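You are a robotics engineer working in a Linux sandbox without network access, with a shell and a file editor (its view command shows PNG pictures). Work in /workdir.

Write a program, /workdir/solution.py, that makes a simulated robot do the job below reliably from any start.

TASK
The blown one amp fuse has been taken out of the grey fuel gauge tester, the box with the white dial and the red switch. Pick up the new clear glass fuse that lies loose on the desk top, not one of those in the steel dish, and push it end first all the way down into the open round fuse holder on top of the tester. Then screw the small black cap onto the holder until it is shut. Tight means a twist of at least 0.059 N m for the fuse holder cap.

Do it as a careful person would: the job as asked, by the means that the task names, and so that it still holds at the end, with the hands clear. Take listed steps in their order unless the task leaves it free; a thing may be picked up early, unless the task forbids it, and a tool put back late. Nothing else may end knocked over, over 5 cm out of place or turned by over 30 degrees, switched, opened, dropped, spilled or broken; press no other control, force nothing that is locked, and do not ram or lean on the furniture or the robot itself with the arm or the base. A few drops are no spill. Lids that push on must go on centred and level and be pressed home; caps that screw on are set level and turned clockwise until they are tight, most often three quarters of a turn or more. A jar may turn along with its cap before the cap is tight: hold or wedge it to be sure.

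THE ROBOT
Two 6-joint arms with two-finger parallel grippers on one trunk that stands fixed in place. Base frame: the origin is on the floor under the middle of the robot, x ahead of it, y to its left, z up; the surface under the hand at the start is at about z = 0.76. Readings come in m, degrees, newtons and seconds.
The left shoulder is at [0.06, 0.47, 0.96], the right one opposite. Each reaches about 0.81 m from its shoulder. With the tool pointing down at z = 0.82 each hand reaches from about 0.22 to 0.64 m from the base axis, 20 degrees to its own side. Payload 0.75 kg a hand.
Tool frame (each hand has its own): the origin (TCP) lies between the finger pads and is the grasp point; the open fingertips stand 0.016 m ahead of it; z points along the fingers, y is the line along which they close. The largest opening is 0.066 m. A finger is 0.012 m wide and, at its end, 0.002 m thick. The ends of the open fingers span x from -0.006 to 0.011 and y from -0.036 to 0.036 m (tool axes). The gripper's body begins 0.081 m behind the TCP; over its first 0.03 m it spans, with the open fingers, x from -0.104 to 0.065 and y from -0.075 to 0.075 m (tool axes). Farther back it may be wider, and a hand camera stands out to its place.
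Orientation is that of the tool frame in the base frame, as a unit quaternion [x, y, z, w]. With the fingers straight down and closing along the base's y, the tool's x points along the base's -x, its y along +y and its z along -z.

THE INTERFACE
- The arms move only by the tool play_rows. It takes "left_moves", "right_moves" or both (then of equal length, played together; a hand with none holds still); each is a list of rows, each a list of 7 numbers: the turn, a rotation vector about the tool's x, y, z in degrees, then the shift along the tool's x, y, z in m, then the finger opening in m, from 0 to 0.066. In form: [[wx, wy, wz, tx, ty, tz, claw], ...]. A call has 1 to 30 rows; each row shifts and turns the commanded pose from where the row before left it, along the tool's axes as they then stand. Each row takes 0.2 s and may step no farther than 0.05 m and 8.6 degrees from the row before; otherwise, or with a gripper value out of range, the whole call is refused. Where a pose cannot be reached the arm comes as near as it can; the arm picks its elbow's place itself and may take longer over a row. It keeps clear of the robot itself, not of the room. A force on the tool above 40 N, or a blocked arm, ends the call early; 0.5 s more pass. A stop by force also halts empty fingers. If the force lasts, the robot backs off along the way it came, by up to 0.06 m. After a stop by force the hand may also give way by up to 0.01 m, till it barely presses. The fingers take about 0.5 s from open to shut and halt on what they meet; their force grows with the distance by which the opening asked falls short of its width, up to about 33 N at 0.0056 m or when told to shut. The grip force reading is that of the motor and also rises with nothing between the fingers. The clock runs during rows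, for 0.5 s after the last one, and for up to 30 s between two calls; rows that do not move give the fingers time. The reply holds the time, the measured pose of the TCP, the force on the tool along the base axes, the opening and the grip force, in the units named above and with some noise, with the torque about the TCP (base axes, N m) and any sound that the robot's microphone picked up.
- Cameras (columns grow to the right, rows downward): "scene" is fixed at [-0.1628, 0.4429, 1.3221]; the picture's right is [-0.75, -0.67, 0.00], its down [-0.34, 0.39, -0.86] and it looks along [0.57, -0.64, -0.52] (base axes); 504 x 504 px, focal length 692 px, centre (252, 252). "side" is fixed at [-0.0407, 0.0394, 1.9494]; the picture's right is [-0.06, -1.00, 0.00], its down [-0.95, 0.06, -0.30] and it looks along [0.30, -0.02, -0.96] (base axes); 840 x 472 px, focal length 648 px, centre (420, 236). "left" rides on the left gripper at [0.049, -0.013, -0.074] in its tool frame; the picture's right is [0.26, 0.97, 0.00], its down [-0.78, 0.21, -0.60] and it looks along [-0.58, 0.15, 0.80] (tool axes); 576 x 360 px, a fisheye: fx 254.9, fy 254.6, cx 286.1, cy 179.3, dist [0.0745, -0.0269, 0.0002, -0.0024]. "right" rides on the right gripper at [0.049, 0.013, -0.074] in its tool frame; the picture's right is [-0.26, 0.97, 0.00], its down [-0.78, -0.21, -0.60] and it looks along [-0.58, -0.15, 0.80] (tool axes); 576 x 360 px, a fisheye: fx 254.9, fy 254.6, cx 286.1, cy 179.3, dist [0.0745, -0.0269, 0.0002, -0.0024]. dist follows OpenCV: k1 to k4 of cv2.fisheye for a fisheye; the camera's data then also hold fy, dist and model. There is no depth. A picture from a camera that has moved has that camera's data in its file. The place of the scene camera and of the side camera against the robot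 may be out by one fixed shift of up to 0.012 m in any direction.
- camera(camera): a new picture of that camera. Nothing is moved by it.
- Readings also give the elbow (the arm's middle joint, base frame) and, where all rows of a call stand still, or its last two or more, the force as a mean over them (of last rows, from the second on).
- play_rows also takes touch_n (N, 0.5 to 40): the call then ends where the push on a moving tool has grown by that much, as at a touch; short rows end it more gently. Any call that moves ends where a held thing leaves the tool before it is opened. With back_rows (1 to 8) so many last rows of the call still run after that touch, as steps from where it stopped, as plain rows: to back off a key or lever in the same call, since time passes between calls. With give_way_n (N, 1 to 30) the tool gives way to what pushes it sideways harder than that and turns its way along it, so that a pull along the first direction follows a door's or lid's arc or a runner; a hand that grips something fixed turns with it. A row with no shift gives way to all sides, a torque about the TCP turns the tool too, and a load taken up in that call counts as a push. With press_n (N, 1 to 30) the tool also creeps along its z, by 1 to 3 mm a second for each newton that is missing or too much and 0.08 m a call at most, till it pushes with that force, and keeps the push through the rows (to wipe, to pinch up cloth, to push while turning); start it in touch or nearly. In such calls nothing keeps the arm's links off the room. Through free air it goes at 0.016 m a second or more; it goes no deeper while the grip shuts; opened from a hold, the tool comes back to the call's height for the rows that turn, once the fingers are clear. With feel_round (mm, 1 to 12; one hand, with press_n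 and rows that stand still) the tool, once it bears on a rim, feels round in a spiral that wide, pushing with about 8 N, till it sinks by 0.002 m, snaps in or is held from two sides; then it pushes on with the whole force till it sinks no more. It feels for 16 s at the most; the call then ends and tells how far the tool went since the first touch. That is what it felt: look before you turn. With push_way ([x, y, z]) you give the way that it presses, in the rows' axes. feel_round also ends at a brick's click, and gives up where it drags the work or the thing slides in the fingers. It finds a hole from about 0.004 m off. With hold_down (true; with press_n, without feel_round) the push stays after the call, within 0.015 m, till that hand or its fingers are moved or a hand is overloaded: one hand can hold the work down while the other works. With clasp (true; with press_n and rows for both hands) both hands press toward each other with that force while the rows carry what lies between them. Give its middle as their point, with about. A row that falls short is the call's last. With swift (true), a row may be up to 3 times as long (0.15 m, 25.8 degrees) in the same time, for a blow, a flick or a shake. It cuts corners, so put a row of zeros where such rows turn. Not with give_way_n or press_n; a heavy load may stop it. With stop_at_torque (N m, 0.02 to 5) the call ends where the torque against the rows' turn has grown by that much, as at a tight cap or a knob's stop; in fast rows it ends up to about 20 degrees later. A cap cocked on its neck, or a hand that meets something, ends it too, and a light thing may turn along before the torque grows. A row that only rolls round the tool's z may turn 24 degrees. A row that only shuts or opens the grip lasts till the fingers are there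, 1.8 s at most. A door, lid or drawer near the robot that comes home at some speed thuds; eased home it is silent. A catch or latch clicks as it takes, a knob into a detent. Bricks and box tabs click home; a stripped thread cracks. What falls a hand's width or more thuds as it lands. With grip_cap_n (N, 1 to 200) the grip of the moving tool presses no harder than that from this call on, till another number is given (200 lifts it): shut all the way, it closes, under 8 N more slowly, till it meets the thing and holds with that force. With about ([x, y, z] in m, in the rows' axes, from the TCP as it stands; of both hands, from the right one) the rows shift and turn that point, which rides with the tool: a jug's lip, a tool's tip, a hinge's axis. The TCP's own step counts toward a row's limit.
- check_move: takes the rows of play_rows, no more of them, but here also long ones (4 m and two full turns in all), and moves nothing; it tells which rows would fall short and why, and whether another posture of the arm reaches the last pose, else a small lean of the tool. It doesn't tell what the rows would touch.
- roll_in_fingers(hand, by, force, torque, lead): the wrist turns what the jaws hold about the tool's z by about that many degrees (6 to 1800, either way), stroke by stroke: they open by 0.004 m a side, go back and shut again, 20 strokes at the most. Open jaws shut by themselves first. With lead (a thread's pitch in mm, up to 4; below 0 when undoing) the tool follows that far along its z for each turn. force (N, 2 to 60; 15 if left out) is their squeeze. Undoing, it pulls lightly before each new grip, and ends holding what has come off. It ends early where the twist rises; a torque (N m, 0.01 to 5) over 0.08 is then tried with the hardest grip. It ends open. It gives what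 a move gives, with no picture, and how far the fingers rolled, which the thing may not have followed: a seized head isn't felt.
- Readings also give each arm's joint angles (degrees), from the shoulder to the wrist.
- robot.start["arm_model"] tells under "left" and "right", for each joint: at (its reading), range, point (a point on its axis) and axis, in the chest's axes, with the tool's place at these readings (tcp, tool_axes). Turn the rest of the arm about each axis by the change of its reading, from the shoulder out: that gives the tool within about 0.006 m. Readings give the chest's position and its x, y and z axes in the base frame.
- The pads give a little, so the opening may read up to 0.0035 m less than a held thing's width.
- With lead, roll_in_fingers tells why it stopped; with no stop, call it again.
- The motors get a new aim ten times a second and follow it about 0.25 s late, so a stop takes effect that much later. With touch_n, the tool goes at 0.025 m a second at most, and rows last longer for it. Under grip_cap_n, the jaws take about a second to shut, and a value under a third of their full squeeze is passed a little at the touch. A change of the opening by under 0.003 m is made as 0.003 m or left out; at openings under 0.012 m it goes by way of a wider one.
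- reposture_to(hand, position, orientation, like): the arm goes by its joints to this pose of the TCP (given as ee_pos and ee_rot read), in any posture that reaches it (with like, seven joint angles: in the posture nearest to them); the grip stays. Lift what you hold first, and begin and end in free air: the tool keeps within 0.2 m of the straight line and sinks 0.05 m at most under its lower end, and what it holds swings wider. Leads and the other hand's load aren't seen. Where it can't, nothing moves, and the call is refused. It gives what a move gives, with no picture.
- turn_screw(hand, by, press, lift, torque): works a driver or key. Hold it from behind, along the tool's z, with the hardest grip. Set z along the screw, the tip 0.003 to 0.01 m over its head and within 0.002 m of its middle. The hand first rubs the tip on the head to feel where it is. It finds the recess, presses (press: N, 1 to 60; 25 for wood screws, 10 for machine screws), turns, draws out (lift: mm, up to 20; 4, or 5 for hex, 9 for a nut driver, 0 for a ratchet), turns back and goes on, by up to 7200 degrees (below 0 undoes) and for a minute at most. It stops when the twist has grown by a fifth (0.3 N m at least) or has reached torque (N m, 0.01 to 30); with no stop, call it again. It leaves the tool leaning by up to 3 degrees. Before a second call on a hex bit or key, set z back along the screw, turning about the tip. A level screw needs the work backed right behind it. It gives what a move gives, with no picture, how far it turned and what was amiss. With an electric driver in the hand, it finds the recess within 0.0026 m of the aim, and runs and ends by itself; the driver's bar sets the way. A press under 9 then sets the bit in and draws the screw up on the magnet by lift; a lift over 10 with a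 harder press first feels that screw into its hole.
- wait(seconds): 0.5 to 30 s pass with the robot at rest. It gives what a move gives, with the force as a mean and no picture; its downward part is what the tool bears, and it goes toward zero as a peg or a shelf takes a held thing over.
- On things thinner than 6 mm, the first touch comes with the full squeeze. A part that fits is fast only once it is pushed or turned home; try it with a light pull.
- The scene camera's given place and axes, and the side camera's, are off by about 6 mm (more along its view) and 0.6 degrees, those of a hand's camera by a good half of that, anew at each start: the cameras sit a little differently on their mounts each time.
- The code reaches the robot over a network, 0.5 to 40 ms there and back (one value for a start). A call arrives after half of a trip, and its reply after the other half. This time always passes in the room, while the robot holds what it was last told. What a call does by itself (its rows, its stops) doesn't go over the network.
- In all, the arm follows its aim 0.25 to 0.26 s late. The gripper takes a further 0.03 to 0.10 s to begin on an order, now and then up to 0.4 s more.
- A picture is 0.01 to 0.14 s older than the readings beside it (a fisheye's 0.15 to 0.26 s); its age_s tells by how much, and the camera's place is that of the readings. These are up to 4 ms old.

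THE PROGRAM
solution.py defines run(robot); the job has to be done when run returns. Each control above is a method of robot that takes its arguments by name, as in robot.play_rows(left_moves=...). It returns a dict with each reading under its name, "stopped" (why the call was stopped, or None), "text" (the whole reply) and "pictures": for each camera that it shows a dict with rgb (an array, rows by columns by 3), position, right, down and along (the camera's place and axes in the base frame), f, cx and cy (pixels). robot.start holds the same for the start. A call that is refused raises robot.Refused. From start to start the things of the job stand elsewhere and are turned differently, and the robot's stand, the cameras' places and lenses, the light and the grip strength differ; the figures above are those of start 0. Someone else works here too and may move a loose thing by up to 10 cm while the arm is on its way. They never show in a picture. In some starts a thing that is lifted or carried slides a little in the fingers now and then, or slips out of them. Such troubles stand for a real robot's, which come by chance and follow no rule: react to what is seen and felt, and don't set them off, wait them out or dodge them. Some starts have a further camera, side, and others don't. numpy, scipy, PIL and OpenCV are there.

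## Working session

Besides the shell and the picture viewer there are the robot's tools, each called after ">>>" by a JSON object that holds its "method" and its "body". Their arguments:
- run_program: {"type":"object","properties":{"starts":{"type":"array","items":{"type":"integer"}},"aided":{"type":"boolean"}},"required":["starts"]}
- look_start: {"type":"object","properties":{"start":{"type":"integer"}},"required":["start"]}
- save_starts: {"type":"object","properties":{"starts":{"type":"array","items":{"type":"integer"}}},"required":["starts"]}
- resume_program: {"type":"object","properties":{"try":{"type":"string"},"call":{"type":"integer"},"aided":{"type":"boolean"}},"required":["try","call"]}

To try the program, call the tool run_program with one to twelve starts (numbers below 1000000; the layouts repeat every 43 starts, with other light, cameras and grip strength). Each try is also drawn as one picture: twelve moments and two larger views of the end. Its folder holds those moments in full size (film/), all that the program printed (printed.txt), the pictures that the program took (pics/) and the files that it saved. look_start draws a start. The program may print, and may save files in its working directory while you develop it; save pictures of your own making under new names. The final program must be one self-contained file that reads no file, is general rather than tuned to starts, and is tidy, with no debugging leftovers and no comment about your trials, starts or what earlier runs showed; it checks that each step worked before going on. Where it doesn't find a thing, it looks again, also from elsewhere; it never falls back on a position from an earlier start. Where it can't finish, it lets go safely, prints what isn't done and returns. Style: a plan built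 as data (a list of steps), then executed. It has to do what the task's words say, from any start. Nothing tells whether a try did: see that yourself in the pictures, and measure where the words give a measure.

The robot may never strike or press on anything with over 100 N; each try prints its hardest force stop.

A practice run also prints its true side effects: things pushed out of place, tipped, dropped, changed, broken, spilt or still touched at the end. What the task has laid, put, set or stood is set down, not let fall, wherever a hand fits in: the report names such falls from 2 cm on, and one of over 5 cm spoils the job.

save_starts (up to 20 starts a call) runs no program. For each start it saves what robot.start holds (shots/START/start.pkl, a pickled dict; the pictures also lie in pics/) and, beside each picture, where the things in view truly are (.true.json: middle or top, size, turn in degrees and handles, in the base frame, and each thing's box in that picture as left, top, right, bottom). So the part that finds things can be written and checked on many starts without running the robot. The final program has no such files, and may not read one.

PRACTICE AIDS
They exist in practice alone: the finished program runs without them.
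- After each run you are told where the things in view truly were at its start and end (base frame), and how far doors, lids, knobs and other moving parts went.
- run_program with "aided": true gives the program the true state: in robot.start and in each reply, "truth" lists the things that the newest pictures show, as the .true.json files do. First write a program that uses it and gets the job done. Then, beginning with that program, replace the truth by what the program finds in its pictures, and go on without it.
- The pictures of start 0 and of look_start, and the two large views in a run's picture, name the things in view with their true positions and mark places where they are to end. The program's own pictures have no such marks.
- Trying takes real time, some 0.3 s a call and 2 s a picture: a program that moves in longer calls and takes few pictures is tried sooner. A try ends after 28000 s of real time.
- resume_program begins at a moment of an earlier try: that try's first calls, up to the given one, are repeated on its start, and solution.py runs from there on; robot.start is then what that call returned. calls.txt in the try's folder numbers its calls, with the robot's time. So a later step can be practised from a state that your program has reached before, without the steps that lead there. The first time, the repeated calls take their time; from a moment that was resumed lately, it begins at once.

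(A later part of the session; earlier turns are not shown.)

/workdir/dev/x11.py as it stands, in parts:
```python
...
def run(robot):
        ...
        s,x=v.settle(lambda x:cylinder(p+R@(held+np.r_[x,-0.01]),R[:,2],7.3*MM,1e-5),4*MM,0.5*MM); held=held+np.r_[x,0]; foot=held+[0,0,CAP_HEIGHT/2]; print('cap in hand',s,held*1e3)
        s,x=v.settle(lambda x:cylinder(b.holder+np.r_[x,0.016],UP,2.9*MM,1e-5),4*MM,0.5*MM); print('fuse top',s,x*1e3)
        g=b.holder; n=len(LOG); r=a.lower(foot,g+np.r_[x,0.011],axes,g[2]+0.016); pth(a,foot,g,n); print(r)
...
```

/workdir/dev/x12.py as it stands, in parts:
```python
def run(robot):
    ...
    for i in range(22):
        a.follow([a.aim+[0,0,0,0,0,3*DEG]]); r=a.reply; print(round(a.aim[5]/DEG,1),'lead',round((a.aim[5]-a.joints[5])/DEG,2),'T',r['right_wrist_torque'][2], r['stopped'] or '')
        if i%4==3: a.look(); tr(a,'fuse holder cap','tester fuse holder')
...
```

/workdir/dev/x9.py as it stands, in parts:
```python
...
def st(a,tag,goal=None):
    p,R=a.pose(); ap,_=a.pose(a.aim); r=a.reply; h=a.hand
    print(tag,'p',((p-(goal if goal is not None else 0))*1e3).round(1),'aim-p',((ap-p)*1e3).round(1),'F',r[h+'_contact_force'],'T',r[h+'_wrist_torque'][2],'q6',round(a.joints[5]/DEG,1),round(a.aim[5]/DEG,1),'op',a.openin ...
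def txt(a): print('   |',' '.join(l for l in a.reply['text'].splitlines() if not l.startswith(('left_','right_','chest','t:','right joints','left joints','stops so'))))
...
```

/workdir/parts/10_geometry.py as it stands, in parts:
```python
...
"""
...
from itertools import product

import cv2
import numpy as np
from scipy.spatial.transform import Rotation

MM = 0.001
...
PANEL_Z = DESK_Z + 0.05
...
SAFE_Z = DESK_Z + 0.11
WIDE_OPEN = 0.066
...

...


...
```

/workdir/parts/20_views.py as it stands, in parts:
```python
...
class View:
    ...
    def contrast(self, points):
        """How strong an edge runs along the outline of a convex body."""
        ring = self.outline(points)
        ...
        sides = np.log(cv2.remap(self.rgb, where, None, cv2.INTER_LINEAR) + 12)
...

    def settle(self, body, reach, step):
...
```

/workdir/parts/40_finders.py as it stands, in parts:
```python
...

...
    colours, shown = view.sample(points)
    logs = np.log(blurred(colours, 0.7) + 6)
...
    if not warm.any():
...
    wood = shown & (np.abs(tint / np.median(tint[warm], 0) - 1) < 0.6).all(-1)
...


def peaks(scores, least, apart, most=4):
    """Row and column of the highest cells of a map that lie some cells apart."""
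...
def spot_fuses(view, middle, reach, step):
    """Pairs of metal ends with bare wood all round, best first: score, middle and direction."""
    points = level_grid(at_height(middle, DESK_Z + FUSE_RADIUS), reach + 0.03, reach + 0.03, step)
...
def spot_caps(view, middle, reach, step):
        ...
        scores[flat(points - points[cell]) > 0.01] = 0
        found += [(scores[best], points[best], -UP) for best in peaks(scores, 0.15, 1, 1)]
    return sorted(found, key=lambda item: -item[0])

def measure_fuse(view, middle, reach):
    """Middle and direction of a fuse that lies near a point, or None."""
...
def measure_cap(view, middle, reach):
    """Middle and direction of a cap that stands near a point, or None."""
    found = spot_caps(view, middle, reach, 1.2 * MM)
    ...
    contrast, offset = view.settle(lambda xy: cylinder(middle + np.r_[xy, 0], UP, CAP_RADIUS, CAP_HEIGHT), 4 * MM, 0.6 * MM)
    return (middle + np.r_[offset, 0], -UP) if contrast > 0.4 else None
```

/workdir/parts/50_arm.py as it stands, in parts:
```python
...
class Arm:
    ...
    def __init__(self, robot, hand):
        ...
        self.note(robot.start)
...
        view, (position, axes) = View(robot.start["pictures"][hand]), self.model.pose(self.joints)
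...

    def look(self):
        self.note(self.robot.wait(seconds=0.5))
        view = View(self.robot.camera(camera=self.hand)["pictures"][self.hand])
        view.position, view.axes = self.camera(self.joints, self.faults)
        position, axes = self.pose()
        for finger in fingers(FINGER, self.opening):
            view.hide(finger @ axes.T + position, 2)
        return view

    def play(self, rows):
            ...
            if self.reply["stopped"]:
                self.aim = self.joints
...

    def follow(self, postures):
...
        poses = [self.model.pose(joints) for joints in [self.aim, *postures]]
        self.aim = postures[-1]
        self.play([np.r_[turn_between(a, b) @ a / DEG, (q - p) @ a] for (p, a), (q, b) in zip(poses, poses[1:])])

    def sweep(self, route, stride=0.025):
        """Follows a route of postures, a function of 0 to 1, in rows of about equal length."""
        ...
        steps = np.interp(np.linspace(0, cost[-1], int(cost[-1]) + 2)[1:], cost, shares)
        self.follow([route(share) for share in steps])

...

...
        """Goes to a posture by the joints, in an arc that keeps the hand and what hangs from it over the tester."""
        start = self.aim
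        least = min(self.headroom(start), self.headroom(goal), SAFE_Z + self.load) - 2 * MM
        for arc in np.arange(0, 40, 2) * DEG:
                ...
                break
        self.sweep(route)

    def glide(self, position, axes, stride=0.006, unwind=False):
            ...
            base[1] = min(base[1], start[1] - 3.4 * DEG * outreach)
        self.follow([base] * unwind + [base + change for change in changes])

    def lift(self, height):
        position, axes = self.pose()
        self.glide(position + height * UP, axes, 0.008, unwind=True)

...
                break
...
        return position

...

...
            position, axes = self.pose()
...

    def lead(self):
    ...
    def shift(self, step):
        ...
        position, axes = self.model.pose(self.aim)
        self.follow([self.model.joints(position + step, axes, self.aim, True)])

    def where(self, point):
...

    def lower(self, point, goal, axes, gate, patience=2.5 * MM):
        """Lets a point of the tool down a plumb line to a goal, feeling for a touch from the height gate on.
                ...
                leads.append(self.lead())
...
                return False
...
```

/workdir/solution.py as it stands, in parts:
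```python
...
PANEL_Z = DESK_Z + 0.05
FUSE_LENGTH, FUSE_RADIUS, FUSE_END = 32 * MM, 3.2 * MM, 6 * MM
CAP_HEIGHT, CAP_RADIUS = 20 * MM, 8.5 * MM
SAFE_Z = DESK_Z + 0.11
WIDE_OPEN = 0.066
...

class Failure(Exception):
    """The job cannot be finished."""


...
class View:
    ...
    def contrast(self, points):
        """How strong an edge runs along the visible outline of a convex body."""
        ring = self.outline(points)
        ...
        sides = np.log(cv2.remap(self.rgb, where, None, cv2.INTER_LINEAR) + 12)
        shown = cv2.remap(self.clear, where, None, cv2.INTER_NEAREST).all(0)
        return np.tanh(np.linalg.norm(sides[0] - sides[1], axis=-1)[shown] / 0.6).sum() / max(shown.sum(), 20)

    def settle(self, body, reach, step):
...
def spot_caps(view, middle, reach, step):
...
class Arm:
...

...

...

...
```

View /workdir/view/a.png

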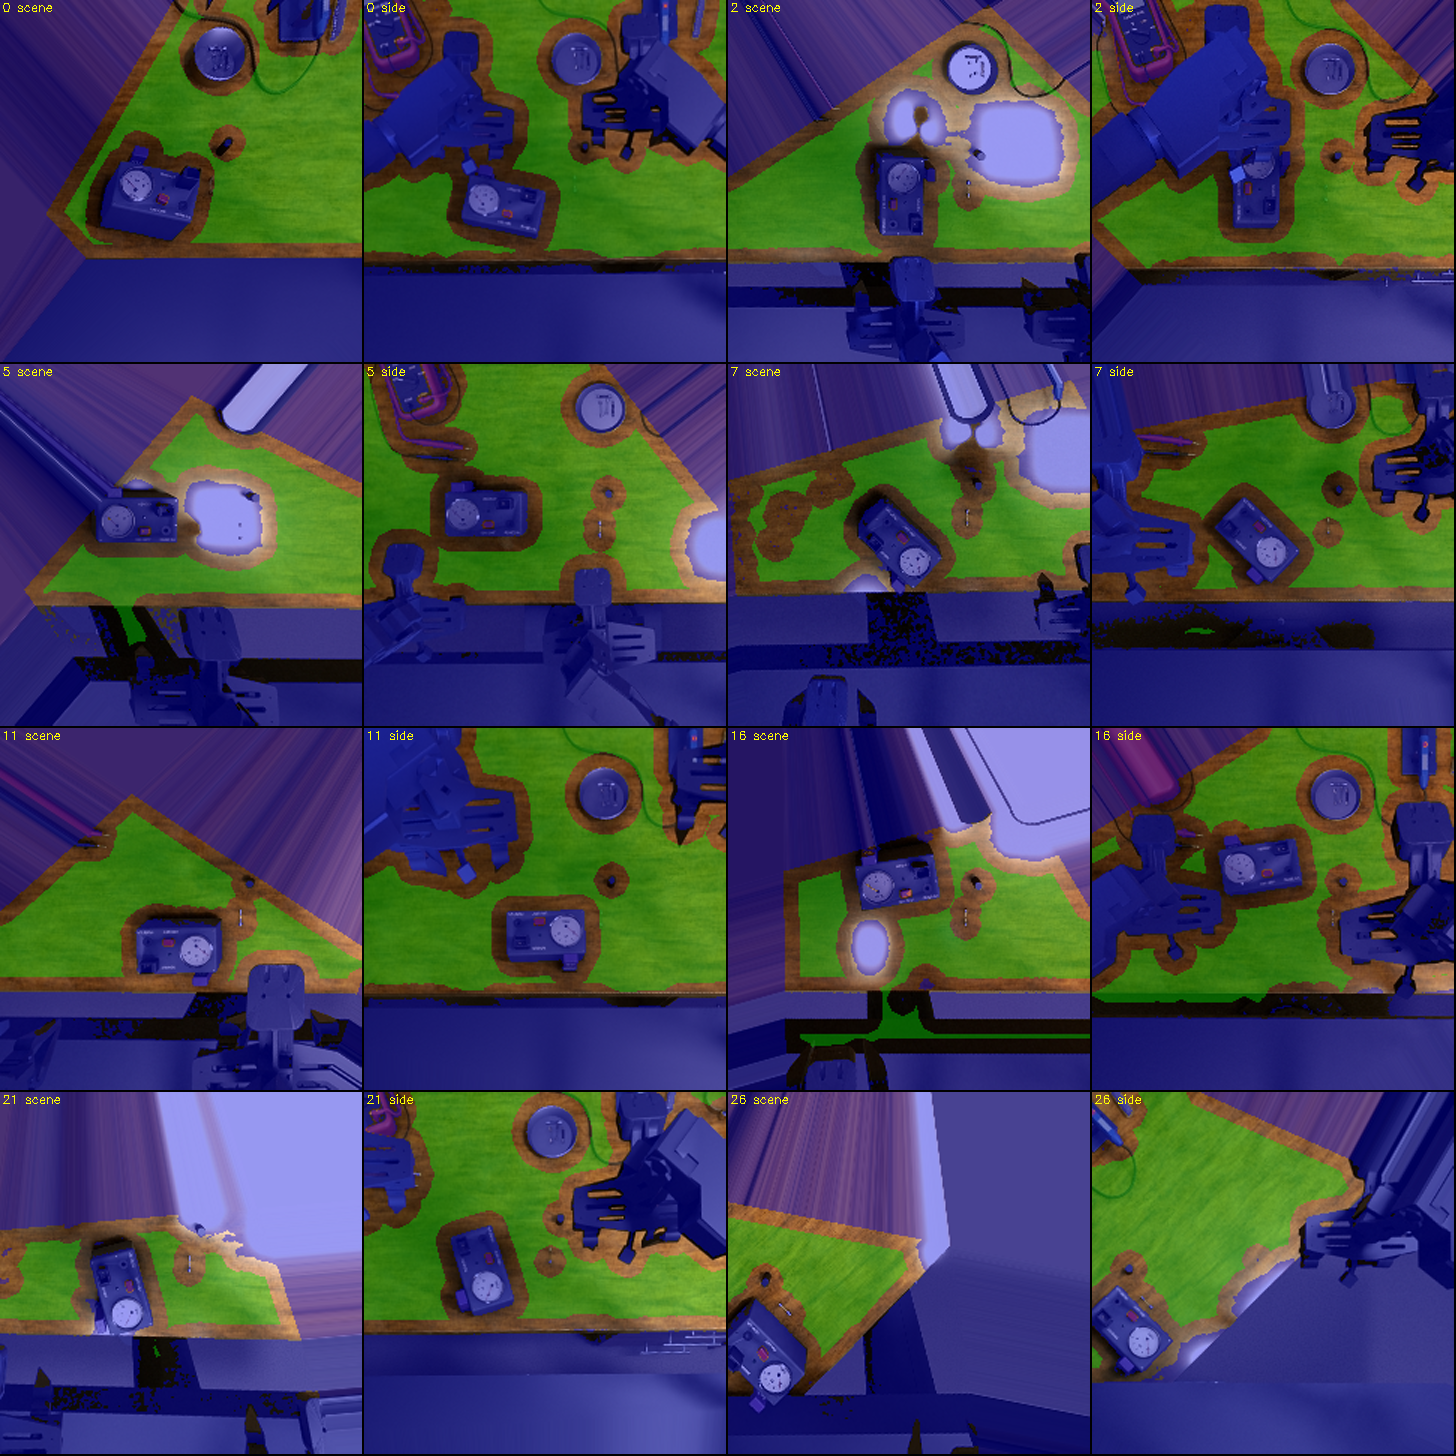

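```bash
cd /workdir; python3 - <<'EOF'
s=open('parts/10_geometry.py').read()
s=s.replace('''from itertools import product

import cv2
import numpy as np
from scipy.optimize import minimize
''','''from collections import namedtuple
from itertools import product

import cv2
import numpy as np
''')
s=s.replace('''FUSE_LENGTH, FUSE_RADIUS, FUSE_END = 32 * MM, 3.2 * MM, 6 * MM
CAP_HEIGHT, CAP_RADIUS = 20 * MM, 8.5 * MM
''','''FUSE_LENGTH, FUSE_RADIUS, FUSE_FACE, FUSE_END = 32 * MM, 3.2 * MM, 2.9 * MM, 6 * MM
CAP_HEIGHT, CAP_RADIUS, CAP_FACE = 20 * MM, 8.5 * MM, 7.3 * MM
FUSE_TOP, CAP_SEAT = 16 * MM, 2 * MM  # over the panel: the top of a fuse that is home, and the rim of the loose cap
''')
s=s.replace('''class Failure(Exception):
    """The job cannot be finished."""
''','''class Undone(Setback):
    """What the step before should have left is not there."""
''')
open('parts/10_geometry.py','w').write(s)

s=open('parts/40_finders.py').read()
s=s.replace('''def peaks(''','''def bare_wood(view, points, step):
    """For each point of a level grid, how far round it a picture shows nothing but desk top."""
    colours, shown = view.sample(points)
    logs = np.log(blurred(colours, 0.7) + 6)
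    tint = np.dstack([logs[..., :1] - logs[..., 1:], logs[..., 0] - 2.8])
    warm = shown & (tint[..., 1] > 0.4) & (tint[..., 2] > 0.8)
    wood = shown & warm.any() and (np.abs(tint / np.median(tint[warm], 0) - 1) < 0.6).all(-1)
    return cv2.distanceTransform(np.pad(wood, 1).astype(np.uint8), cv2.DIST_L2, 3)[1:-1, 1:-1] * step


def peaks(''').replace("    wood = shown & warm.any() and (np.abs","    if not warm.any():\n        return np.zeros(shown.shape)\n    wood = shown & (np.abs")
s=s.replace("[(scores[best], points[best]) for best","[(scores[best], points[best], -UP) for best").replace('best first: score and middle."""','best first: score, middle and direction."""')
b=open('parts/60_bench.py').read()
i=b.index('def measure_fuse'); s=s.rstrip('\n')+'\n\n\n'+b[i:].replace("(middle + np.r_[offset, 0], UP)","(middle + np.r_[offset, 0], -UP)").replace('"""Middle of a cap','"""Middle and direction of a cap').rstrip('\n')+'\n\n\n'
open('parts/40_finders.py','w').write(s)

s=open('parts/50_arm.py').read()
s=s.replace('''    def look(self, masked=True):
        view = View(self.robot.camera(camera=self.hand)["pictures"][self.hand])
        view.position, view.axes = self.camera(self.joints, self.faults)
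        position, axes = self.pose()
        for finger in fingers(FINGER, self.opening) * masked:
            view.hide(finger @ axes.T + position, 2)
        return view
''','''    def look(self):
        self.note(self.robot.wait(seconds=0.5))
        view = View(self.robot.camera(camera=self.hand)["pictures"][self.hand])
        view.position, view.axes = self.camera(self.joints, self.faults)
        position, axes = self.pose()
        for finger in fingers(FINGER, self.opening):
            view.hide(finger @ axes.T + position, 2)
        return view
''')
s=s.replace('''                self.aim = self.joints
                return False
        return True
''','''                self.aim = self.joints
                raise Setback(f"the {self.hand} arm was stopped: {self.reply['stopped']}")
''')
s=s.replace('''        """Plays a row for each posture; tells whether all of them ran."""''','''        """Plays a row for each posture."""''')
s=s.replace("        return self.play([np.r_[turn","        self.play([np.r_[turn").replace("        return self.follow([route(share)","        self.follow([route(share)")
s=s.replace('''        if not self.sweep(route):
            raise Setback(f"the {self.hand} arm was stopped on its way: {self.reply['stopped']}")
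        self.rest()
''','''        self.sweep(route)
''')
s=s.replace('''        if not self.follow([base] * unwind + [base + change for change in changes]):
            raise Setback(f"the {self.hand} hand was stopped: {self.reply['stopped']}")
''','''        self.follow([base] * unwind + [base + change for change in changes])
''')
s=s.replace('''        if not self.follow([self.model.joints(position + step, axes, self.aim, True)]):
            raise Setback(f"the {self.hand} hand was stopped: {self.reply['stopped']}")
''','''        self.follow([self.model.joints(position + step, axes, self.aim, True)])
''')
s=s.replace('''    def rest(self):
        self.note(self.robot.wait(seconds=0.5))

''','')
s=s.replace(", **options):","):").replace(", **options)",")").replace("stride=0.025):","stride=0.025):")
s=s.replace('''    def lift(self, height):
        position, axes = self.pose()
        self.glide(position + height * UP, axes, 0.008, unwind=True)
''','''    def lift(self, height):
        position, axes = self.pose()
        self.glide(position + height * UP, axes, 0.008, unwind=True)

    def aloft(self, position, axes):
        """A position at a safe height over a pose, drawn in toward the shoulder as far as the reach demands."""
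        position = position + max(SAFE_Z + self.load - hand_skin(position, axes, self.claw)[:, 2].min(), 0) * UP
        inward = heading(bearing(self.model.shoulder - position))
        for _ in range(40):
            joints = self.posture(position, axes)
            if joints is not None and joints[2] > 28 * DEG:
                break
            position = position + 5 * MM * inward
        return position

    def approach(self, position, axes):
        """Comes to a pose from above."""
        self.travel(self.posture(self.aloft(position, axes), axes, stretch=True))
        self.glide(position, axes, 0.015)

    def withdraw(self):
        """Draws the hand straight up out of its work, and on to a safe height."""
        if self.headroom(self.joints) < SAFE_Z - 0.01:
            for _ in range(3):
                self.lift(0.01)
            position, axes = self.pose()
            self.glide(self.aloft(position, axes), axes, 0.015)
''')
s=s.replace("def travel(self, goal, load=0.0):","def travel(self, goal):").replace("SAFE_Z + load)","SAFE_Z + self.load)")
s=s.replace("self.aim, self.claw = self.joints, min(self.opening, WIDE_OPEN)","self.aim, self.claw, self.load = self.joints, min(self.opening, WIDE_OPEN), 0.0")
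s=s.replace('''            elif self.lead() > np.median(leads[-4:]) + patience:''','''            elif self.lead() > max(leads[-8:]) + patience:''').replace("patience=3 * MM","patience=2.5 * MM")
open('parts/50_arm.py','w').write(s)

s=open('parts/20_views.py').read()
s=s.replace('''        shown = cv2.remap(self.clear, where, None, cv2.INTER_NEAREST).all(0)
        return np.tanh(np.linalg.norm(sides[0] - sides[1], axis=-1)[shown] / 0.6).sum() / max(shown.sum(), 20)
''','''        return np.tanh(np.linalg.norm(sides[0] - sides[1], axis=-1) / 0.6).mean()
''').replace("along the visible outline","along the outline")
open('parts/20_views.py','w').write(s)
EOF
cat > parts/60_bench.py <<'EOF'
# ---------------------------------------------------------------- what is where

class Thing:
    """The fuse or the cap. Its axis points to the end that meets the holder; grip is its middle in the tool frame."""

    def __init__(self, name, length, radius, face, grip, spot, measure):
        self.name, self.length, self.radius, self.face, self.grip = name, length, radius, face, np.array(grip) * MM
        self.spot, self.measure = spot, measure
        self.middle = self.axis = None
        self.ruled_out = []


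class Bench:
    """Finds and measures the tester, the fuse and the cap."""

    # the tester's body, dial, switch, socket and battery: x and y from the holder and height over the panel, in mm
    BLOCKS = np.array([((-125, -24, -99), (23, 60, 0)), ((-121, -12, -99), (-58, 50, 5)), ((-52, -7, -99), (-30, 7, 9)),
                       ((-22, 29, -99), (8, 51, 20)), ((-111, 59, -99), (-83, 83, 10))]) * MM
    # front and top of the platform that carries the arms, with the margin that the robot itself keeps
    PLATFORM = np.array([0.2, 0.85])
    MAP_STEP = 4 * MM

    def __init__(self, robot):
        self.robot, self.panel = robot, Panel()
        self.arms = [Arm(robot, hand) for hand in HANDS]
        self.fuse = Thing("fuse", FUSE_LENGTH, FUSE_RADIUS, FUSE_FACE, (-0.7, 0, 20.8), spot_fuses, measure_fuse)
        self.cap = Thing("cap", CAP_HEIGHT, CAP_RADIUS, CAP_FACE, (3.9, 0, 13), spot_caps, measure_cap)
        self.views = [View(picture) for picture in robot.start["pictures"].values()]
        self.middle = np.mean([arm.model.shoulder for arm in self.arms], 0) + [0.33, 0, 0]
        self.desk = level_grid(at_height(self.middle, DESK_Z), 0.45, 0.45, self.MAP_STEP)
        self.room = np.zeros(self.desk.shape[:2])
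        self.holder = self.yaw = self.working = None
        self.calibrated = []

    def panel_middle(self):
        return self.holder + about_z(self.yaw) @ Panel.MIDDLE

    def distance(self, points):
        """From the tester and the robot's own platform to the nearest of some points."""
        local = ((points - self.holder) @ about_z(self.yaw))[:, None]
        gaps = np.maximum(np.maximum(self.BLOCKS[:, 0] - local, local - self.BLOCKS[:, 1]), 0)
        return min(np.linalg.norm(gaps, axis=-1).min(), flat(np.maximum(points[:, ::2] - self.PLATFORM, 0)).min())

    def room_at(self, point):
        """How far the desk is known to be bare round a point."""
        column, row = np.clip((point - self.desk[0, 0])[:2] / self.MAP_STEP, 0, len(self.room) - 1).round().astype(int)
        return self.room[row, column]

    def map_desk(self, views):
        self.room = np.max([self.room] + [bare_wood(view, self.desk, self.MAP_STEP) for view in views], 0)

    def overview(self):
        """Pictures of the fixed cameras, with the arms out of their way."""
        for arm in self.arms:
            arm.park()
        views = [View(self.robot.camera(camera=name)["pictures"][name]) for name in self.robot.start["pictures"] if name not in HANDS]
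        self.map_desk(views)
        return views

    def find_tester(self, views):
        score, holder, yaw = max((self.panel.search(view, self.middle, 0.45, np.arange(0, 360, 8) * DEG, 3 * MM)
                                  for view in views), key=lambda found: found[0])
        if score < 0.2:
            raise Setback("the tester is not to be seen")
        self.holder, self.yaw = holder, yaw

    def guess(self, thing, views):
        """Takes the place on which the pictures agree best for that of a thing."""
        clues = [clue for view in views for clue in thing.spot(view, self.middle, 0.38, 1.6 * MM)
                 if self.distance(clue[1][None]) > 0 and all(flat(clue[1] - place) > 0.025 for place in thing.ruled_out)]
        if not clues:
            raise Setback(f"the {thing.name} is not to be seen")
        _, thing.middle, thing.axis = max(clues, key=lambda clue: 0.01 * clue[0] + sum(
            score ** 2 for score, middle, _ in clues if flat(middle - clue[1]) < 0.03))

    def vantage_points(self, arm, target):
        """Postures at a safe height from which a hand's camera sees a point over the fingertips."""
        eye, postures = arm.mount[0], []
        sight = np.array([22, 0, 16]) * MM - eye
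        for yaw, lean in product(np.arange(0, 360, 15) * DEG, np.array([0, 22, -22, 45, -45]) * DEG):
            axes = tool_axes(yaw, lean)
            ray = axes @ sight / -(axes @ sight)[2]
            height = max(SAFE_Z + arm.load - hand_skin(-axes @ eye, axes, WIDE_OPEN)[:, 2].min() - target[2],
                         0.15 / np.linalg.norm(ray))
            joints = arm.posture(target - height * ray - axes @ eye, axes)
            if arm.ease(joints) > 5 * DEG and abs(joints[3]) < 70 * DEG and flat(ray) < 1.3:
                postures.append(joints)
        return postures

    def views_of(self, arm, target, most=3):
        """Pictures of a point from different sides, the steepest first, each taken only when it is asked for."""
        options = sorted(self.vantage_points(arm, target), key=lambda q: flat(arm.camera(q, arm.faults)[0] - target)
                         + 0.02 * abs(q[3]) + 0.01 * np.abs(q - arm.aim).max())
        for _ in range(most):
            if options:
                arm.travel(options[0])
                view = arm.look()
                options = [q for q in options if flat(arm.camera(q, arm.faults)[0] - view.position) > 0.05]
                yield view

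    def see_panel(self, view, least, reach, swing):
        """The marks of the panel that a picture shows, and their pixels."""
        yaws = self.yaw + np.arange(-swing, swing + 1, 3) * DEG
        score, holder, yaw = self.panel.search(view, self.panel_middle(), reach, yaws, 1.5 * MM)
        if score > 0.17:
            _, _, points, pixels = self.panel.follow(view, holder, yaw, 0.01)
            if len(points) >= least:
                return points, pixels
        return None

    def track(self, view, least=3, reach=0.02, swing=12):
        """Corrects the tester's place by a picture of a calibrated hand, and tells whether that showed it."""
        found = self.see_panel(view, least, reach, swing)
        if found:
            x = fit(lambda x: (view.pixels(found[0] @ about_z(self.yaw + x[3]).T + self.holder + x[:3]) - found[1]) / 0.3,
                    np.array([0.1, 0.1, 0.5 * MM, 0.5]))
            self.holder, self.yaw = self.holder + x[:3], self.yaw + x[3]
        return bool(found)

    def sight_tester(self, arm):
        """Measures the tester from above, wherever it may have been moved."""
        if not any(self.track(view, 5, 0.12, 45) for view in self.views_of(arm, self.panel_middle())):
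            self.find_tester(self.overview())
            if not any(self.track(view, 5, 0.05) for view in self.views_of(arm, self.panel_middle())):
                raise Setback("the tester is not where it was")

    def use(self, arm):
        """Gives an arm the bench to itself, calibrated and with its own measure of where the tester is."""
        if arm is not self.working:
            if self.working:
                self.working.park()
            self.working = arm
            if arm in self.calibrated:
                self.sight_tester(arm)
        if arm not in self.calibrated:
            self.calibrate(arm)

    def calibrate(self, arm):
        """Fits the arm's faults and the tester's place to pictures of the panel from many postures."""
        options, route = self.vantage_points(arm, self.panel_middle()), [arm.aim]
        weights = np.array([3, 3, 3, 1.5, 1.5, 1])
        for _ in range(12 * bool(options)):
            route.append(max(options, key=lambda q: min(np.linalg.norm(weights * (q - other)) for other in route)))
        route, shots, misfits = route[1:], [], []
        while route and len(shots) + len(route) >= 7:
            arm.travel(route.pop(int(np.argmin([np.abs(q - arm.aim).max() for q in route]))))
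            view = arm.look()
            found = self.see_panel(view, 5, 0.04 if shots else 0.07, 15)
            if found:
                shots.append((view, arm.joints, *found))
                misfits = self.adjust(arm, shots)
        print(f"calibrated {arm.hand}", np.round(misfits, 2))
        if len(shots) < 7 or max(misfits) > 1.5:
            arm.faults = 0 * arm.faults
            self.find_tester(self.overview())
            raise Setback(f"the {arm.hand} arm could not be calibrated")
        self.map_desk([shot[0] for shot in shots])
        self.calibrated.append(arm)

    def adjust(self, arm, shots):
        """Fits faults and tester to the pictures so far; returns each picture's misfit in pixels."""
        def errors(x):
            for view, joints, points, pixels in shots:
                view.position, view.axes = arm.camera(joints, x[4:])
                yield view.pixels(points @ about_z(self.yaw + x[3]).T + holder + x[:3]) - pixels

        holder = at_height(self.holder, PANEL_Z)
        x = fit(lambda x: np.concatenate(list(errors(x))) / 0.5, np.r_[0.02, 0.02, MM, 0.1, arm.SPREAD], np.r_[np.zeros(4), arm.faults])
        misfits = [flat(error).mean() for error in errors(x)]
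        self.holder, self.yaw, arm.faults = holder + x[:3], self.yaw + x[3], x[4:]
        return misfits

    def confirm(self, arm, thing):
        """Measures a thing from close above, and tells whether it is there."""
        for view in self.views_of(arm, thing.middle):
            found = thing.measure(view, thing.middle, 0.04)
            if found:
                thing.middle, thing.axis = found
                return True
        return False

    def search(self, thing):
        """Looks afresh for a thing that is not where it was thought to be, farther round each time."""
        thing.ruled_out.append(thing.middle)
        tries = len(thing.ruled_out)
        places = [thing.middle + 0.07 * tries * heading(angle + tries) for angle in np.arange(0, 360, 120) * DEG]
        views = [view for place in places for view in self.views_of(self.working, place, 1)]
        self.guess(thing, views + self.overview())


EOF
cat > parts/70_planner.py <<'EOF'
# ---------------------------------------------------------------- which arm, and which way round

Choice = namedtuple("Choice", "merit arm yaw lean")
YAWS = np.arange(0, 360, 15) * DEG
GAP = 7 * MM  # between a thing and each open finger


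def best_of(choices):
    return max(choices, key=lambda choice: choice.merit)


def standing(axis):
    return abs(axis[2]) > 0.7


class Planner:
    """Rates poses of the hands: merit 1 is a comfortable posture with room to spare, under 0 is out of the question."""

    def __init__(self, bench):
        self.bench = bench

    def merit(self, arm, point, goal, axes, opening, beside=None):
        position = goal - axes @ point
        low, high = arm.posture(position, axes), arm.posture(position + 0.05 * UP, axes)
        merit = min(arm.ease(low), arm.ease(high), 25 * DEG) / (25 * DEG)
        if merit <= 0:
            return -1.0
        skin = hand_skin(position, axes, opening)
        room = self.bench.distance(skin) - MM
        if beside is not None:
            room = min(room, np.linalg.norm(skin - beside, axis=-1).min() - 0.02)
        camera = position + axes @ arm.mount[0]
        unknown = camera[2] < DESK_Z + 0.07 and flat(camera) > flat(goal) and self.bench.room_at(camera) < 0.03
        return min(merit, room / (5 * MM)) - 0.1 * abs(low[3]) - 0.4 * unknown + 0.05 * (arm is self.bench.working)

    def at_holder(self, arm, point, height, lean, opening):
        """The best yaw for bringing a point of the tool to a height over the holder."""
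        goal = self.bench.holder + height * UP
        return best_of(Choice(self.merit(arm, point, goal, tool_axes(yaw, lean), opening), arm, yaw, lean) for yaw in YAWS)

    def upright(self):
        """The arm that comes down best on the holder, leaning no more than its reach demands."""
        choices = [self.at_holder(arm, self.bench.cap.grip, CAP_SEAT + CAP_HEIGHT / 2, lean, 0.02)
                   for arm, lean in product(self.bench.arms, np.arange(0, 25, 6) * DEG)]
        return best_of(choice._replace(merit=choice.merit - choice.lean) for choice in choices)

    def fitting(self, arm, thing, lean):
        """How to bring a held thing to the holder with the tool at a lean."""
        height = CAP_SEAT + CAP_HEIGHT / 2 if thing is self.bench.cap else FUSE_LENGTH / 2 - 7 * MM
        return self.at_holder(arm, thing.grip, height, lean, 2 * (thing.radius + GAP))

    def on_desk(self, arm, thing, middle, yaw, lean):
        other = self.bench.cap.middle if thing is self.bench.fuse else None
        merit = self.merit(arm, thing.grip, middle, tool_axes(yaw, lean), 2 * (thing.radius + GAP), other)
        return Choice(merit - 0.5 * lean * (lean < 40 * DEG), arm, yaw, lean)

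    def grasps(self, arm, thing, middle, axis):
        """A lying thing is taken by one end with the hand leaning, so that it can be stood on the other."""
        if standing(axis):
            ways = product(YAWS[::2], np.array([0, 15, 30]) * DEG)
        else:
            ways = [(bearing(axis), 45 * DEG), (bearing(-axis), 45 * DEG)]
        return [self.on_desk(arm, thing, middle, yaw, lean) for yaw, lean in ways]

    def delivery(self, thing, middle, axis, fittings):
        """The best grasp with which an arm also gets a thing to the holder; fittings keeps what has been rated."""
        choices = []
        for arm in self.bench.arms:
            for grasp in self.grasps(arm, thing, middle, axis):
                key = arm, grasp.lean - (0 if standing(axis) else np.pi / 2)
                if key not in fittings:
                    fittings[key] = self.fitting(arm, thing, key[1]).merit
                choices.append(grasp._replace(merit=min(grasp.merit, fittings[key])))
        return best_of(choices)

    def layby(self, thing, grasp, fittings):
        """The nearest bare spot where a held thing can be put down for a good delivery: its merit, place and yaw."""
        spots = self.bench.desk[::5, ::5][self.bench.room[::5, ::5] > 0.035]
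        best = -1.0, None, None
        for spot in sorted(spots, key=lambda spot: flat(spot - thing.middle))[:250]:
            middle = at_height(spot, thing.middle[2])
            puts = [self.on_desk(grasp.arm, thing, middle, yaw, grasp.lean) for yaw in YAWS]
            for put in [best_of(puts)] if standing(thing.axis) else puts:
                if put.merit > best[0]:
                    axis = about_z(put.yaw - grasp.yaw) @ thing.axis
                    merit = min(put.merit + 0.15, self.delivery(thing, middle, axis, fittings).merit) - 0.5 * flat(spot - thing.middle)
                    best = max(best, (merit, middle, put.yaw), key=lambda option: option[0])
            if best[0] > 1 - 0.5 * flat(spot - thing.middle) - 0.15:
                break
        return best

    def route(self, thing):
        """A grasp, and where to put the thing down on the way if no arm can bring it to the holder at one go."""
        fittings = {}
        direct = self.delivery(thing, thing.middle, thing.axis, fittings)
        if direct.merit < 0.65:
            grasp = best_of(grasp for arm in self.bench.arms for grasp in self.grasps(arm, thing, thing.middle, thing.axis))
            merit, *layby = self.layby(thing, grasp, fittings)
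            if min(merit, grasp.merit + 0.15) > max(direct.merit + 0.15, 0):
                return grasp, layby
        return direct, None


EOF
cat > parts/80_job.py <<'EOF'
# ---------------------------------------------------------------- the job

class Hold:
    """A thing in a hand: its middle and axis in the tool frame."""

    def __init__(self, arm, thing, middle, axis):
        self.arm, self.thing, self.middle, self.axis = arm, thing, middle, axis

    def foot(self):
        return self.middle + self.axis * self.thing.length / 2

    def lean(self):
        """Of the tool, for the thing to hang plumb."""
        return np.arctan2(self.axis[0], self.axis[2])

    def firm(self):
        return abs(self.arm.opening + 1.3 * MM - 2 * self.thing.radius) < 2 * MM

    def remeasure(self, view):
        """Follows the thing's sliding in the fingers by its end face."""
        position, axes = self.arm.pose()
        sideways = np.array([np.cross([0, 1, 0], self.axis), [0, 1, 0]])
        face = self.middle - self.axis * self.thing.length / 2
        contrast, offset = view.settle(lambda x: cylinder(position + axes @ (face + x @ sideways), axes @ self.axis, self.thing.face, 0),
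                                       3.2 * MM, 0.4 * MM)
        print("in hand", round(contrast, 2), (offset / MM).round(1))
        if contrast < 0.35 or not self.firm():
            raise Setback(f"the {self.thing.name} has slipped")
        self.middle = self.middle + offset @ sideways


class Job:
    def __init__(self, robot):
        self.bench = Bench(robot)
        self.planner = Planner(self.bench)
        self.hold = None
        self.twists = []

    def survey(self):
        bench = self.bench
        views = bench.overview()
        bench.find_tester(views)
        for thing in (bench.fuse, bench.cap):
            bench.guess(thing, views + bench.views)

    def fetch(self, thing):
        """Ends with a thing in a hand that can bring it to the holder."""
        bench = self.bench
        thing.ruled_out.clear()
        for _ in range(8):
            arm = self.planner.route(thing)[0].arm
            bench.use(arm)
            if not bench.confirm(arm, thing):
                bench.search(thing)
                continue
            grasp, layby = self.planner.route(thing)
            print("route", thing.name, thing.middle, round(grasp.merit, 2), grasp.arm.hand, round(grasp.yaw / DEG), round(grasp.lean / DEG), layby)
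            if grasp.arm is arm and grasp.merit > 0:
                self.pick(thing, grasp)
                if layby is None:
                    return
                self.put_down(layby[0], tool_axes(layby[1], grasp.lean))
        raise Setback(f"the {thing.name} cannot be reached")

    def pick(self, thing, grasp):
        arm, axes = grasp.arm, tool_axes(grasp.yaw, grasp.lean)
        axis = thing.axis if standing(thing.axis) else heading(grasp.yaw)
        arm.claw = 2 * (thing.radius + GAP)
        arm.approach(thing.middle + 0.04 * UP - axes @ thing.grip, axes)
        to_the_desk = thing is self.bench.fuse
        arm.lower(thing.grip, thing.middle - to_the_desk * 6 * MM * UP, axes, thing.middle[2] + MM)
        arm.grip(0.0)
        position, axes = arm.pose()
        middle = at_height(thing.middle, arm.where(thing.grip)[2]) if to_the_desk else thing.middle
        hold = Hold(arm, thing, (middle - position) @ axes * [1, 0, 1], axis @ axes * [1, 0, 1])
        print("picked", (hold.middle / MM).round(1), arm.opening)
        if not hold.firm():
            raise Setback(f"the fingers missed the {thing.name}")
        self.hold, self.origin, arm.load = hold, (thing.middle, axes), 0.012
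        arm.withdraw()

    def let_go(self):
        arm = self.hold.arm
        arm.grip(2 * (self.hold.thing.radius + GAP))
        self.hold, arm.load = None, 0.0
        arm.withdraw()

    def put_down(self, middle, axes):
        hold = self.hold
        hold.arm.approach(middle + 0.04 * UP - axes @ hold.middle, axes)
        hold.remeasure(hold.arm.look())
        hold.arm.lower(hold.middle, middle - 8 * MM * UP, axes, middle[2] + 2 * MM)
        hold.thing.middle = at_height(hold.arm.where(hold.middle), middle[2])
        hold.thing.axis = -UP if standing(axes @ hold.axis) else heading(bearing(axes @ hold.axis))
        self.let_go()

    def fuse_top(self, view):
        """Where the top of the fuse is, which stands loosely in the holder."""
        top = self.bench.holder + FUSE_TOP * UP
        contrast, offset = view.settle(lambda x: cylinder(top + np.r_[x, 0], UP, FUSE_FACE, 0), 3.5 * MM, 0.5 * MM)
        print("fuse top", round(contrast, 2), (offset / MM).round(1))
        return top + np.r_[offset, 0] * (contrast > 0.4)

    def mate(self, mouth):
        """Lets the held thing down until its foot has entered; mouth tells from a picture where that begins.

        After each touch on a rim the hand lifts, measures again and tries the likeliest place that is left.
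        """
        bench, hold, arm = self.bench, self.hold, self.hold.arm
        yaw = self.planner.fitting(arm, hold.thing, hold.lean()).yaw
        axes, aside = tool_axes(yaw, hold.lean()), max(0.01 - 0.032 * hold.lean(), 0) * heading(yaw)
        offsets = level_grid(0, 4 * MM, 4 * MM, 0.25 * MM)
        chances = (1 + ((offsets @ about_z(yaw) / [1.2 * MM, 0.7 * MM, 1]) ** 2).sum(-1) / 4) ** -3
        for attempt in range(8):
            position = bench.holder + (0.04 + FUSE_TOP * (hold.thing is bench.cap)) * UP - axes @ hold.foot()
            if attempt:
                arm.glide(position + aside, axes)
            else:
                arm.approach(position + aside, axes)
            view = arm.look()
            if not bench.track(view):
                print("not tracked")
                arm.withdraw()
                bench.sight_tester(arm)
                arm.approach(bench.holder + (0.04 + FUSE_TOP * (hold.thing is bench.cap)) * UP - axes @ hold.foot() + aside, axes)
                view = arm.look()
            hold.remeasure(view)
            target = mouth(view)
            offset = offsets[np.unravel_index(np.argmax(blurred(chances, 2.5)), chances.shape)]
            arm.glide(target + offset + 0.035 * UP - axes @ hold.foot(), axes, 0.015)
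            arm.lower(hold.foot(), target + offset - 7 * MM * UP, axes, target[2] + MM)
            miss = arm.where(hold.foot()) - target
            print("landed", (offset / MM).round(1), (miss / MM).round(1))
            if miss[2] < -4 * MM:
                return
            chances *= 1 - 0.9 * np.exp(-(flat(offsets - miss) / (1.1 * MM)) ** 4)
            for _ in range(3):
                arm.lift(0.008)
        raise Setback(f"the {hold.thing.name} does not go in")

    def insert_fuse(self):
        self.fetch(self.bench.fuse)
        self.mate(lambda view: self.bench.holder)
        self.let_go()

    def come_down(self, choice, point, height, gate):
        """Brings a point of the tool down onto the holder's axis, after a look at where that is."""
        bench, arm, axes = self.bench, choice.arm, tool_axes(choice.yaw, choice.lean)
        arm.approach(bench.holder + (gate + 0.035) * UP - axes @ point, axes)
        if not bench.track(arm.look()):
            print("not tracked")
            arm.withdraw()
            bench.sight_tester(arm)
            arm.approach(bench.holder + (gate + 0.035) * UP - axes @ point, axes)
        return arm.lower(point, bench.holder + height * UP, axes, bench.holder[2] + gate)

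    def press(self, arm, point, force):
        """Pushes a point down the holder's axis until it stands still under more force; returns its height."""
        heights = []
        while len(heights) < 25:
            now = arm.where(point) - self.bench.holder
            heights.append(now[2])
            still = len(heights) > 4 and heights[-5] - now[2] < 0.5 * MM
            if force(now[2], still):
                break
            arm.shift(at_height(-0.25 * now, -2.5 * MM))
        print("press", (np.array(heights) / MM).round(1), arm.reply[arm.hand + "_contact_force"])
        return heights[-1]

    def push_fuse(self):
        choice = self.planner.upright()
        arm = choice.arm
        self.bench.use(arm)
        tips = np.array([3.4 + 12 * choice.lean, 0, 16]) * MM
        arm.claw = 0.0
        arm.load = 0.0
        self.come_down(choice, tips, FUSE_TOP - 5 * MM, FUSE_LENGTH - 3 * MM)
        height = self.press(arm, tips, lambda height, still: height < FUSE_TOP - 4 * MM or (still and height < FUSE_TOP + 2 * MM)
                            or arm.reply[arm.hand + "_contact_force"][2] > 32)
        arm.withdraw()
        if height < FUSE_TOP - 4 * MM:
            raise Undone("there is no fuse in the holder")
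        if height > FUSE_TOP + 2 * MM:
            raise Setback("the fuse is not all the way down")

    def seat_cap(self):
        self.fetch(self.bench.cap)
        self.mate(self.fuse_top)
        height = self.press(self.hold.arm, self.hold.foot(), lambda height, still: still and height < CAP_SEAT + 3 * MM)
        if height > CAP_SEAT + 3 * MM:
            raise Setback("the cap does not go down on the holder")
        self.let_go()

    def stroke(self, choice):
        """The yaws, clockwise, through which an arm can turn the cap without letting go."""
        arm, middle = choice.arm, self.bench.holder + (CAP_SEAT + CAP_HEIGHT / 2) * UP

        def onward(step):
            yaws = []
            while len(yaws) < 66:
                axes = tool_axes(choice.yaw + step * (len(yaws) + 1), choice.lean)
                joints = arm.posture(middle - axes @ self.bench.cap.grip, axes)
                if arm.ease(joints) < 12 * DEG:
                    break
                yaws.append(choice.yaw + step * (len(yaws) + 1))
            return yaws

        return onward(5 * DEG)[::-1] + [choice.yaw] + onward(-5 * DEG)

    def tighten_cap(self):
        bench, cap, choice = self.bench, self.bench.cap, self.planner.upright()
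        arm, turned = choice.arm, 0
        bench.use(arm)
        while turned < 3 * np.pi:
            yaws = self.stroke(choice)
            arm.claw = 2 * (cap.radius + GAP)
            self.come_down(choice._replace(yaw=yaws[0]), cap.grip, CAP_SEAT + CAP_HEIGHT / 2, CAP_SEAT + CAP_HEIGHT / 2)
            arm.grip(0.0)
            self.hold = Hold(arm, cap, cap.grip, None)
            if not self.hold.firm():
                self.let_go()
                raise Undone("there is no cap on the holder")
            arm.shift(-5 * MM * UP)
            tight = False
            for _ in yaws[1:]:
                position, axes = arm.model.pose(arm.aim)
                spin = turn(-5 * DEG * UP @ arm.pose()[1] @ axes.T)
                arm.follow([arm.model.joints(position + axes @ cap.grip - spin @ axes @ cap.grip, spin @ axes, arm.aim, True)])
                turned += 5 * DEG
                self.twists.append(np.array(arm.reply[arm.hand + "_wrist_torque"]) @ -arm.model.pose(arm.joints)[1][:, 2])
                tight = len(self.twists) > 10 and np.mean(self.twists[-4:]) > np.median(self.twists) + 0.075
                if tight:
                    break
            print("twists", np.round(self.twists, 2), ((arm.where(cap.grip) - bench.holder) / MM).round(1))
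            self.let_go()
            if tight:
                return
        raise Setback("the cap does not get tight")

    def retire(self):
        self.bench.sight_tester(self.bench.working)
        self.bench.working.park()

    def recover(self):
        """Gets the working hand empty and clear."""
        arm = self.bench.working
        if arm:
            if self.hold and self.hold.firm():
                arm.withdraw()
                self.put_down(*self.origin)
            self.hold, arm.load = None, 0.0
            arm.grip(max(arm.opening, 0.02))
            arm.withdraw()


PLAN = [
    ("find the tester, the fuse and the cap", Job.survey),
    ("put the fuse into the holder", Job.insert_fuse),
    ("push the fuse all the way down", Job.push_fuse),
    ("set the cap on the holder", Job.seat_cap),
    ("screw the cap tight", Job.tighten_cap),
    ("draw the hands back", Job.retire),
]


def run(robot):
    job, index, setbacks = Job(robot), 0, 0
    while index < len(PLAN) and setbacks < 8:
        name, step = PLAN[index]
        try:
            step(job)
            print(f"done: {name}")
            index += 1
        except (Setback, robot.Refused) as trouble:
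            print(f"trouble, trying to {name}: {trouble}")
            index, setbacks = index - isinstance(trouble, Undone), setbacks + 1
            try:
                job.recover()
            except (Setback, robot.Refused) as trouble:
                print(f"trouble, getting clear: {trouble}")
    for name, _ in PLAN[index:]:
        print(f"not done: {name}")
EOF
cat > dev/y5.py <<'EOF'
exec(open('dev/lib.py').read())
for s in map(int,sys.argv[1:]):
    S=start(s); j=Job(FakeRobot(S)); b=j.bench; fixed=[v for v in b.views if v.fisheye is None]; b.map_desk(fixed); T=truth(s)
    b.holder=at_height(T['tester fuse holder']['top'],PANEL_Z); b.yaw=T['tester fuse holder']['yaw']*DEG
    b.fuse.middle=np.array(T['one amp fuse']['centre']); b.fuse.axis=heading((T['one amp fuse']['yaw']+90)*DEG); b.cap.middle=np.array(T['fuse holder cap']['centre']); b.cap.axis=-UP
    out=f'{s:2d}'
    for th in (b.fuse,b.cap):
        t=time.time(); g,l=j.planner.route(th); out+=f' | {th.name} {g.arm.hand[0]} m{g.merit:.2f} yaw{g.yaw/DEG:4.0f} lean{g.lean/DEG:3.0f}'
        if l:
            d=j.planner.delivery(th,l[0],about_z(l[1]-g.yaw)@th.axis,{}); out+=f' -> ({l[0][0]:.2f},{l[0][1]:.2f}) yaw{l[1]/DEG:4.0f} {d.arm.hand[0]} m{d.merit:.2f} yaw{d.yaw/DEG:4.0f} lean{d.lean/DEG:3.0f}'
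        out+=f' {time.time()-t:.0f}s'
    u=j.planner.upright(); print(out,f'| up {u.arm.hand[0]} m{u.merit:.2f} lean{u.lean/DEG:.0f} stroke{len(j.stroke(u))*5}')
EOF
python3 dev/y5.py $(seq 0 29)
```

```text
 0 | fuse r m0.34 yaw   0 lean 45 2s | cap r m0.86 yaw  60 lean 15 0s | up l m1.00 lean0 stroke330
 1 | fuse r m0.66 yaw   0 lean 45 0s | cap r m0.86 yaw  60 lean 15 -> (0.30,-0.03) yaw  60 l m0.87 yaw 300 lean 15 2s | up l m1.00 lean0 stroke325
 2 | fuse r m0.87 yaw   0 lean 45 0s | cap r m0.86 yaw  30 lean 15 0s | up l m1.00 lean0 stroke330
 3 | fuse r m0.87 yaw   0 lean 45 0s | cap r m0.67 yaw   0 lean 15 0s | up l m1.00 lean0 stroke325
 4 | fuse r m0.70 yaw   0 lean 45 0s | cap r m0.86 yaw  30 lean 15 0s | up l m1.00 lean0 stroke325
 5 | fuse r m0.78 yaw   0 lean 45 0s | cap r m0.67 yaw  90 lean 30 0s | up l m0.87 lean6 stroke320
 6 | fuse r m0.57 yaw   0 lean 45 2s | cap r m0.97 yaw   0 lean  0 0s | up l m1.00 lean0 stroke330
 7 | fuse r m0.80 yaw   0 lean 45 0s | cap r m0.67 yaw  90 lean 30 0s | up l m0.86 lean6 stroke325
 8 | fuse r m0.88 yaw   0 lean 45 -> (0.34,-0.07) yaw 330 l m0.77 yaw -30 lean 45 1s | cap r m0.86 yaw  60 lean 15 0s | up l m1.00 lean0 stroke330
 9 | fuse r m0.87 yaw   0 lean 45 -> (0.32,-0.03) yaw 345 l m0.86 yaw -15 lean 45 1s | cap r m0.86 yaw  30 lean 15 -> (0.32,-0.03) yaw  60 l m0.81 yaw 270 lean 15 3s | up l m1.00 lean0 stroke325
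10 | fuse l m-0.29 yaw   0 lean 45 0s | cap r m0.54 yaw   0 lean 30 2s | up l m1.00 lean0 stroke330
11 | fuse r m-0.33 yaw   0 lean 45 0s | cap r m0.86 yaw  30 lean 15 0s | up l m1.00 lean0 stroke325
12 | fuse r m0.81 yaw   0 lean 45 0s | cap r m0.67 yaw  90 lean 30 0s | up l m0.99 lean0 stroke330
13 | fuse r m0.85 yaw   0 lean 45 0s | cap r m0.83 yaw   0 lean 15 0s | up l m1.00 lean0 stroke330
14 | fuse r m0.58 yaw   0 lean 45 1s | cap r m0.86 yaw  60 lean 15 -> (0.28,-0.01) yaw  90 l m0.93 yaw  60 lean  0 1s | up l m1.00 lean0 stroke325
15 | fuse r m0.80 yaw   0 lean 45 0s | cap r m0.86 yaw  60 lean 15 0s | up l m0.99 lean0 stroke325
16 | fuse r m0.87 yaw   0 lean 45 0s | cap r m0.86 yaw  30 lean 15 0s | up r m0.68 lean18 stroke150
17 | fuse r m0.87 yaw   0 lean 45 0s | cap r m0.86 yaw  30 lean 15 0s | up l m1.00 lean0 stroke325
18 | fuse r m0.85 yaw   0 lean 45 0s | cap r m0.83 yaw   0 lean 15 0s | up l m1.00 lean0 stroke325
19 | fuse r m0.85 yaw   0 lean 45 0s | cap r m0.67 yaw   0 lean 30 0s | up l m1.00 lean0 stroke330
20 | fuse r m0.73 yaw   0 lean 45 0s | cap r m0.86 yaw  30 lean 15 0s | up l m1.00 lean0 stroke325
21 | fuse l m0.36 yaw   0 lean 45 0s | cap r m0.58 yaw  60 lean 30 -> (0.38,0.01) yaw  90 l m0.87 yaw 300 lean 15 0s | up l m1.00 lean0 stroke330
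22 | fuse l m-0.30 yaw   0 lean 45 0s | cap r m0.58 yaw  60 lean 30 1s | up l m0.79 lean6 stroke300
23 | fuse r m0.87 yaw   0 lean 45 -> (0.32,-0.03) yaw 345 l m0.86 yaw -15 lean 45 1s | cap r m0.86 yaw  30 lean 15 -> (0.34,-0.01) yaw  60 l m0.87 yaw 300 lean 15 2s | up l m1.00 lean0 stroke330
24 | fuse r m0.86 yaw   0 lean 45 0s | cap r m0.67 yaw  90 lean 30 0s | up l m1.00 lean0 stroke325
25 | fuse r m0.87 yaw   0 lean 45 0s | cap r m0.69 yaw   0 lean 15 0s | up l m1.00 lean0 stroke325
26 | fuse l m-0.27 yaw-135 lean 45 0s | cap l m1.00 yaw   0 lean  0 0s | up l m1.00 lean0 stroke325
27 | fuse r m0.88 yaw   0 lean 45 -> (0.32,-0.03) yaw 345 l m0.86 yaw -15 lean 45 0s | cap r m0.86 yaw  60 lean 15 -> (0.36,-0.01) yaw  60 l m0.85 yaw 300 lean 15 1s | up l m1.00 lean0 stroke330
28 | fuse r m0.85 yaw   0 lean 45 -> (0.32,-0.03) yaw 345 l m0.86 yaw -15 lean 45 1s | cap r m1.00 yaw   0 lean  0 -> (0.32,-0.03) yaw 135 l m0.87 yaw 300 lean 15 3s | up l m1.00 lean0 stroke325
29 | fuse r m0.73 yaw   0 lean 45 0s | cap r m0.67 yaw 120 lean 30 0s | up l m0.82 lean6 stroke325
```

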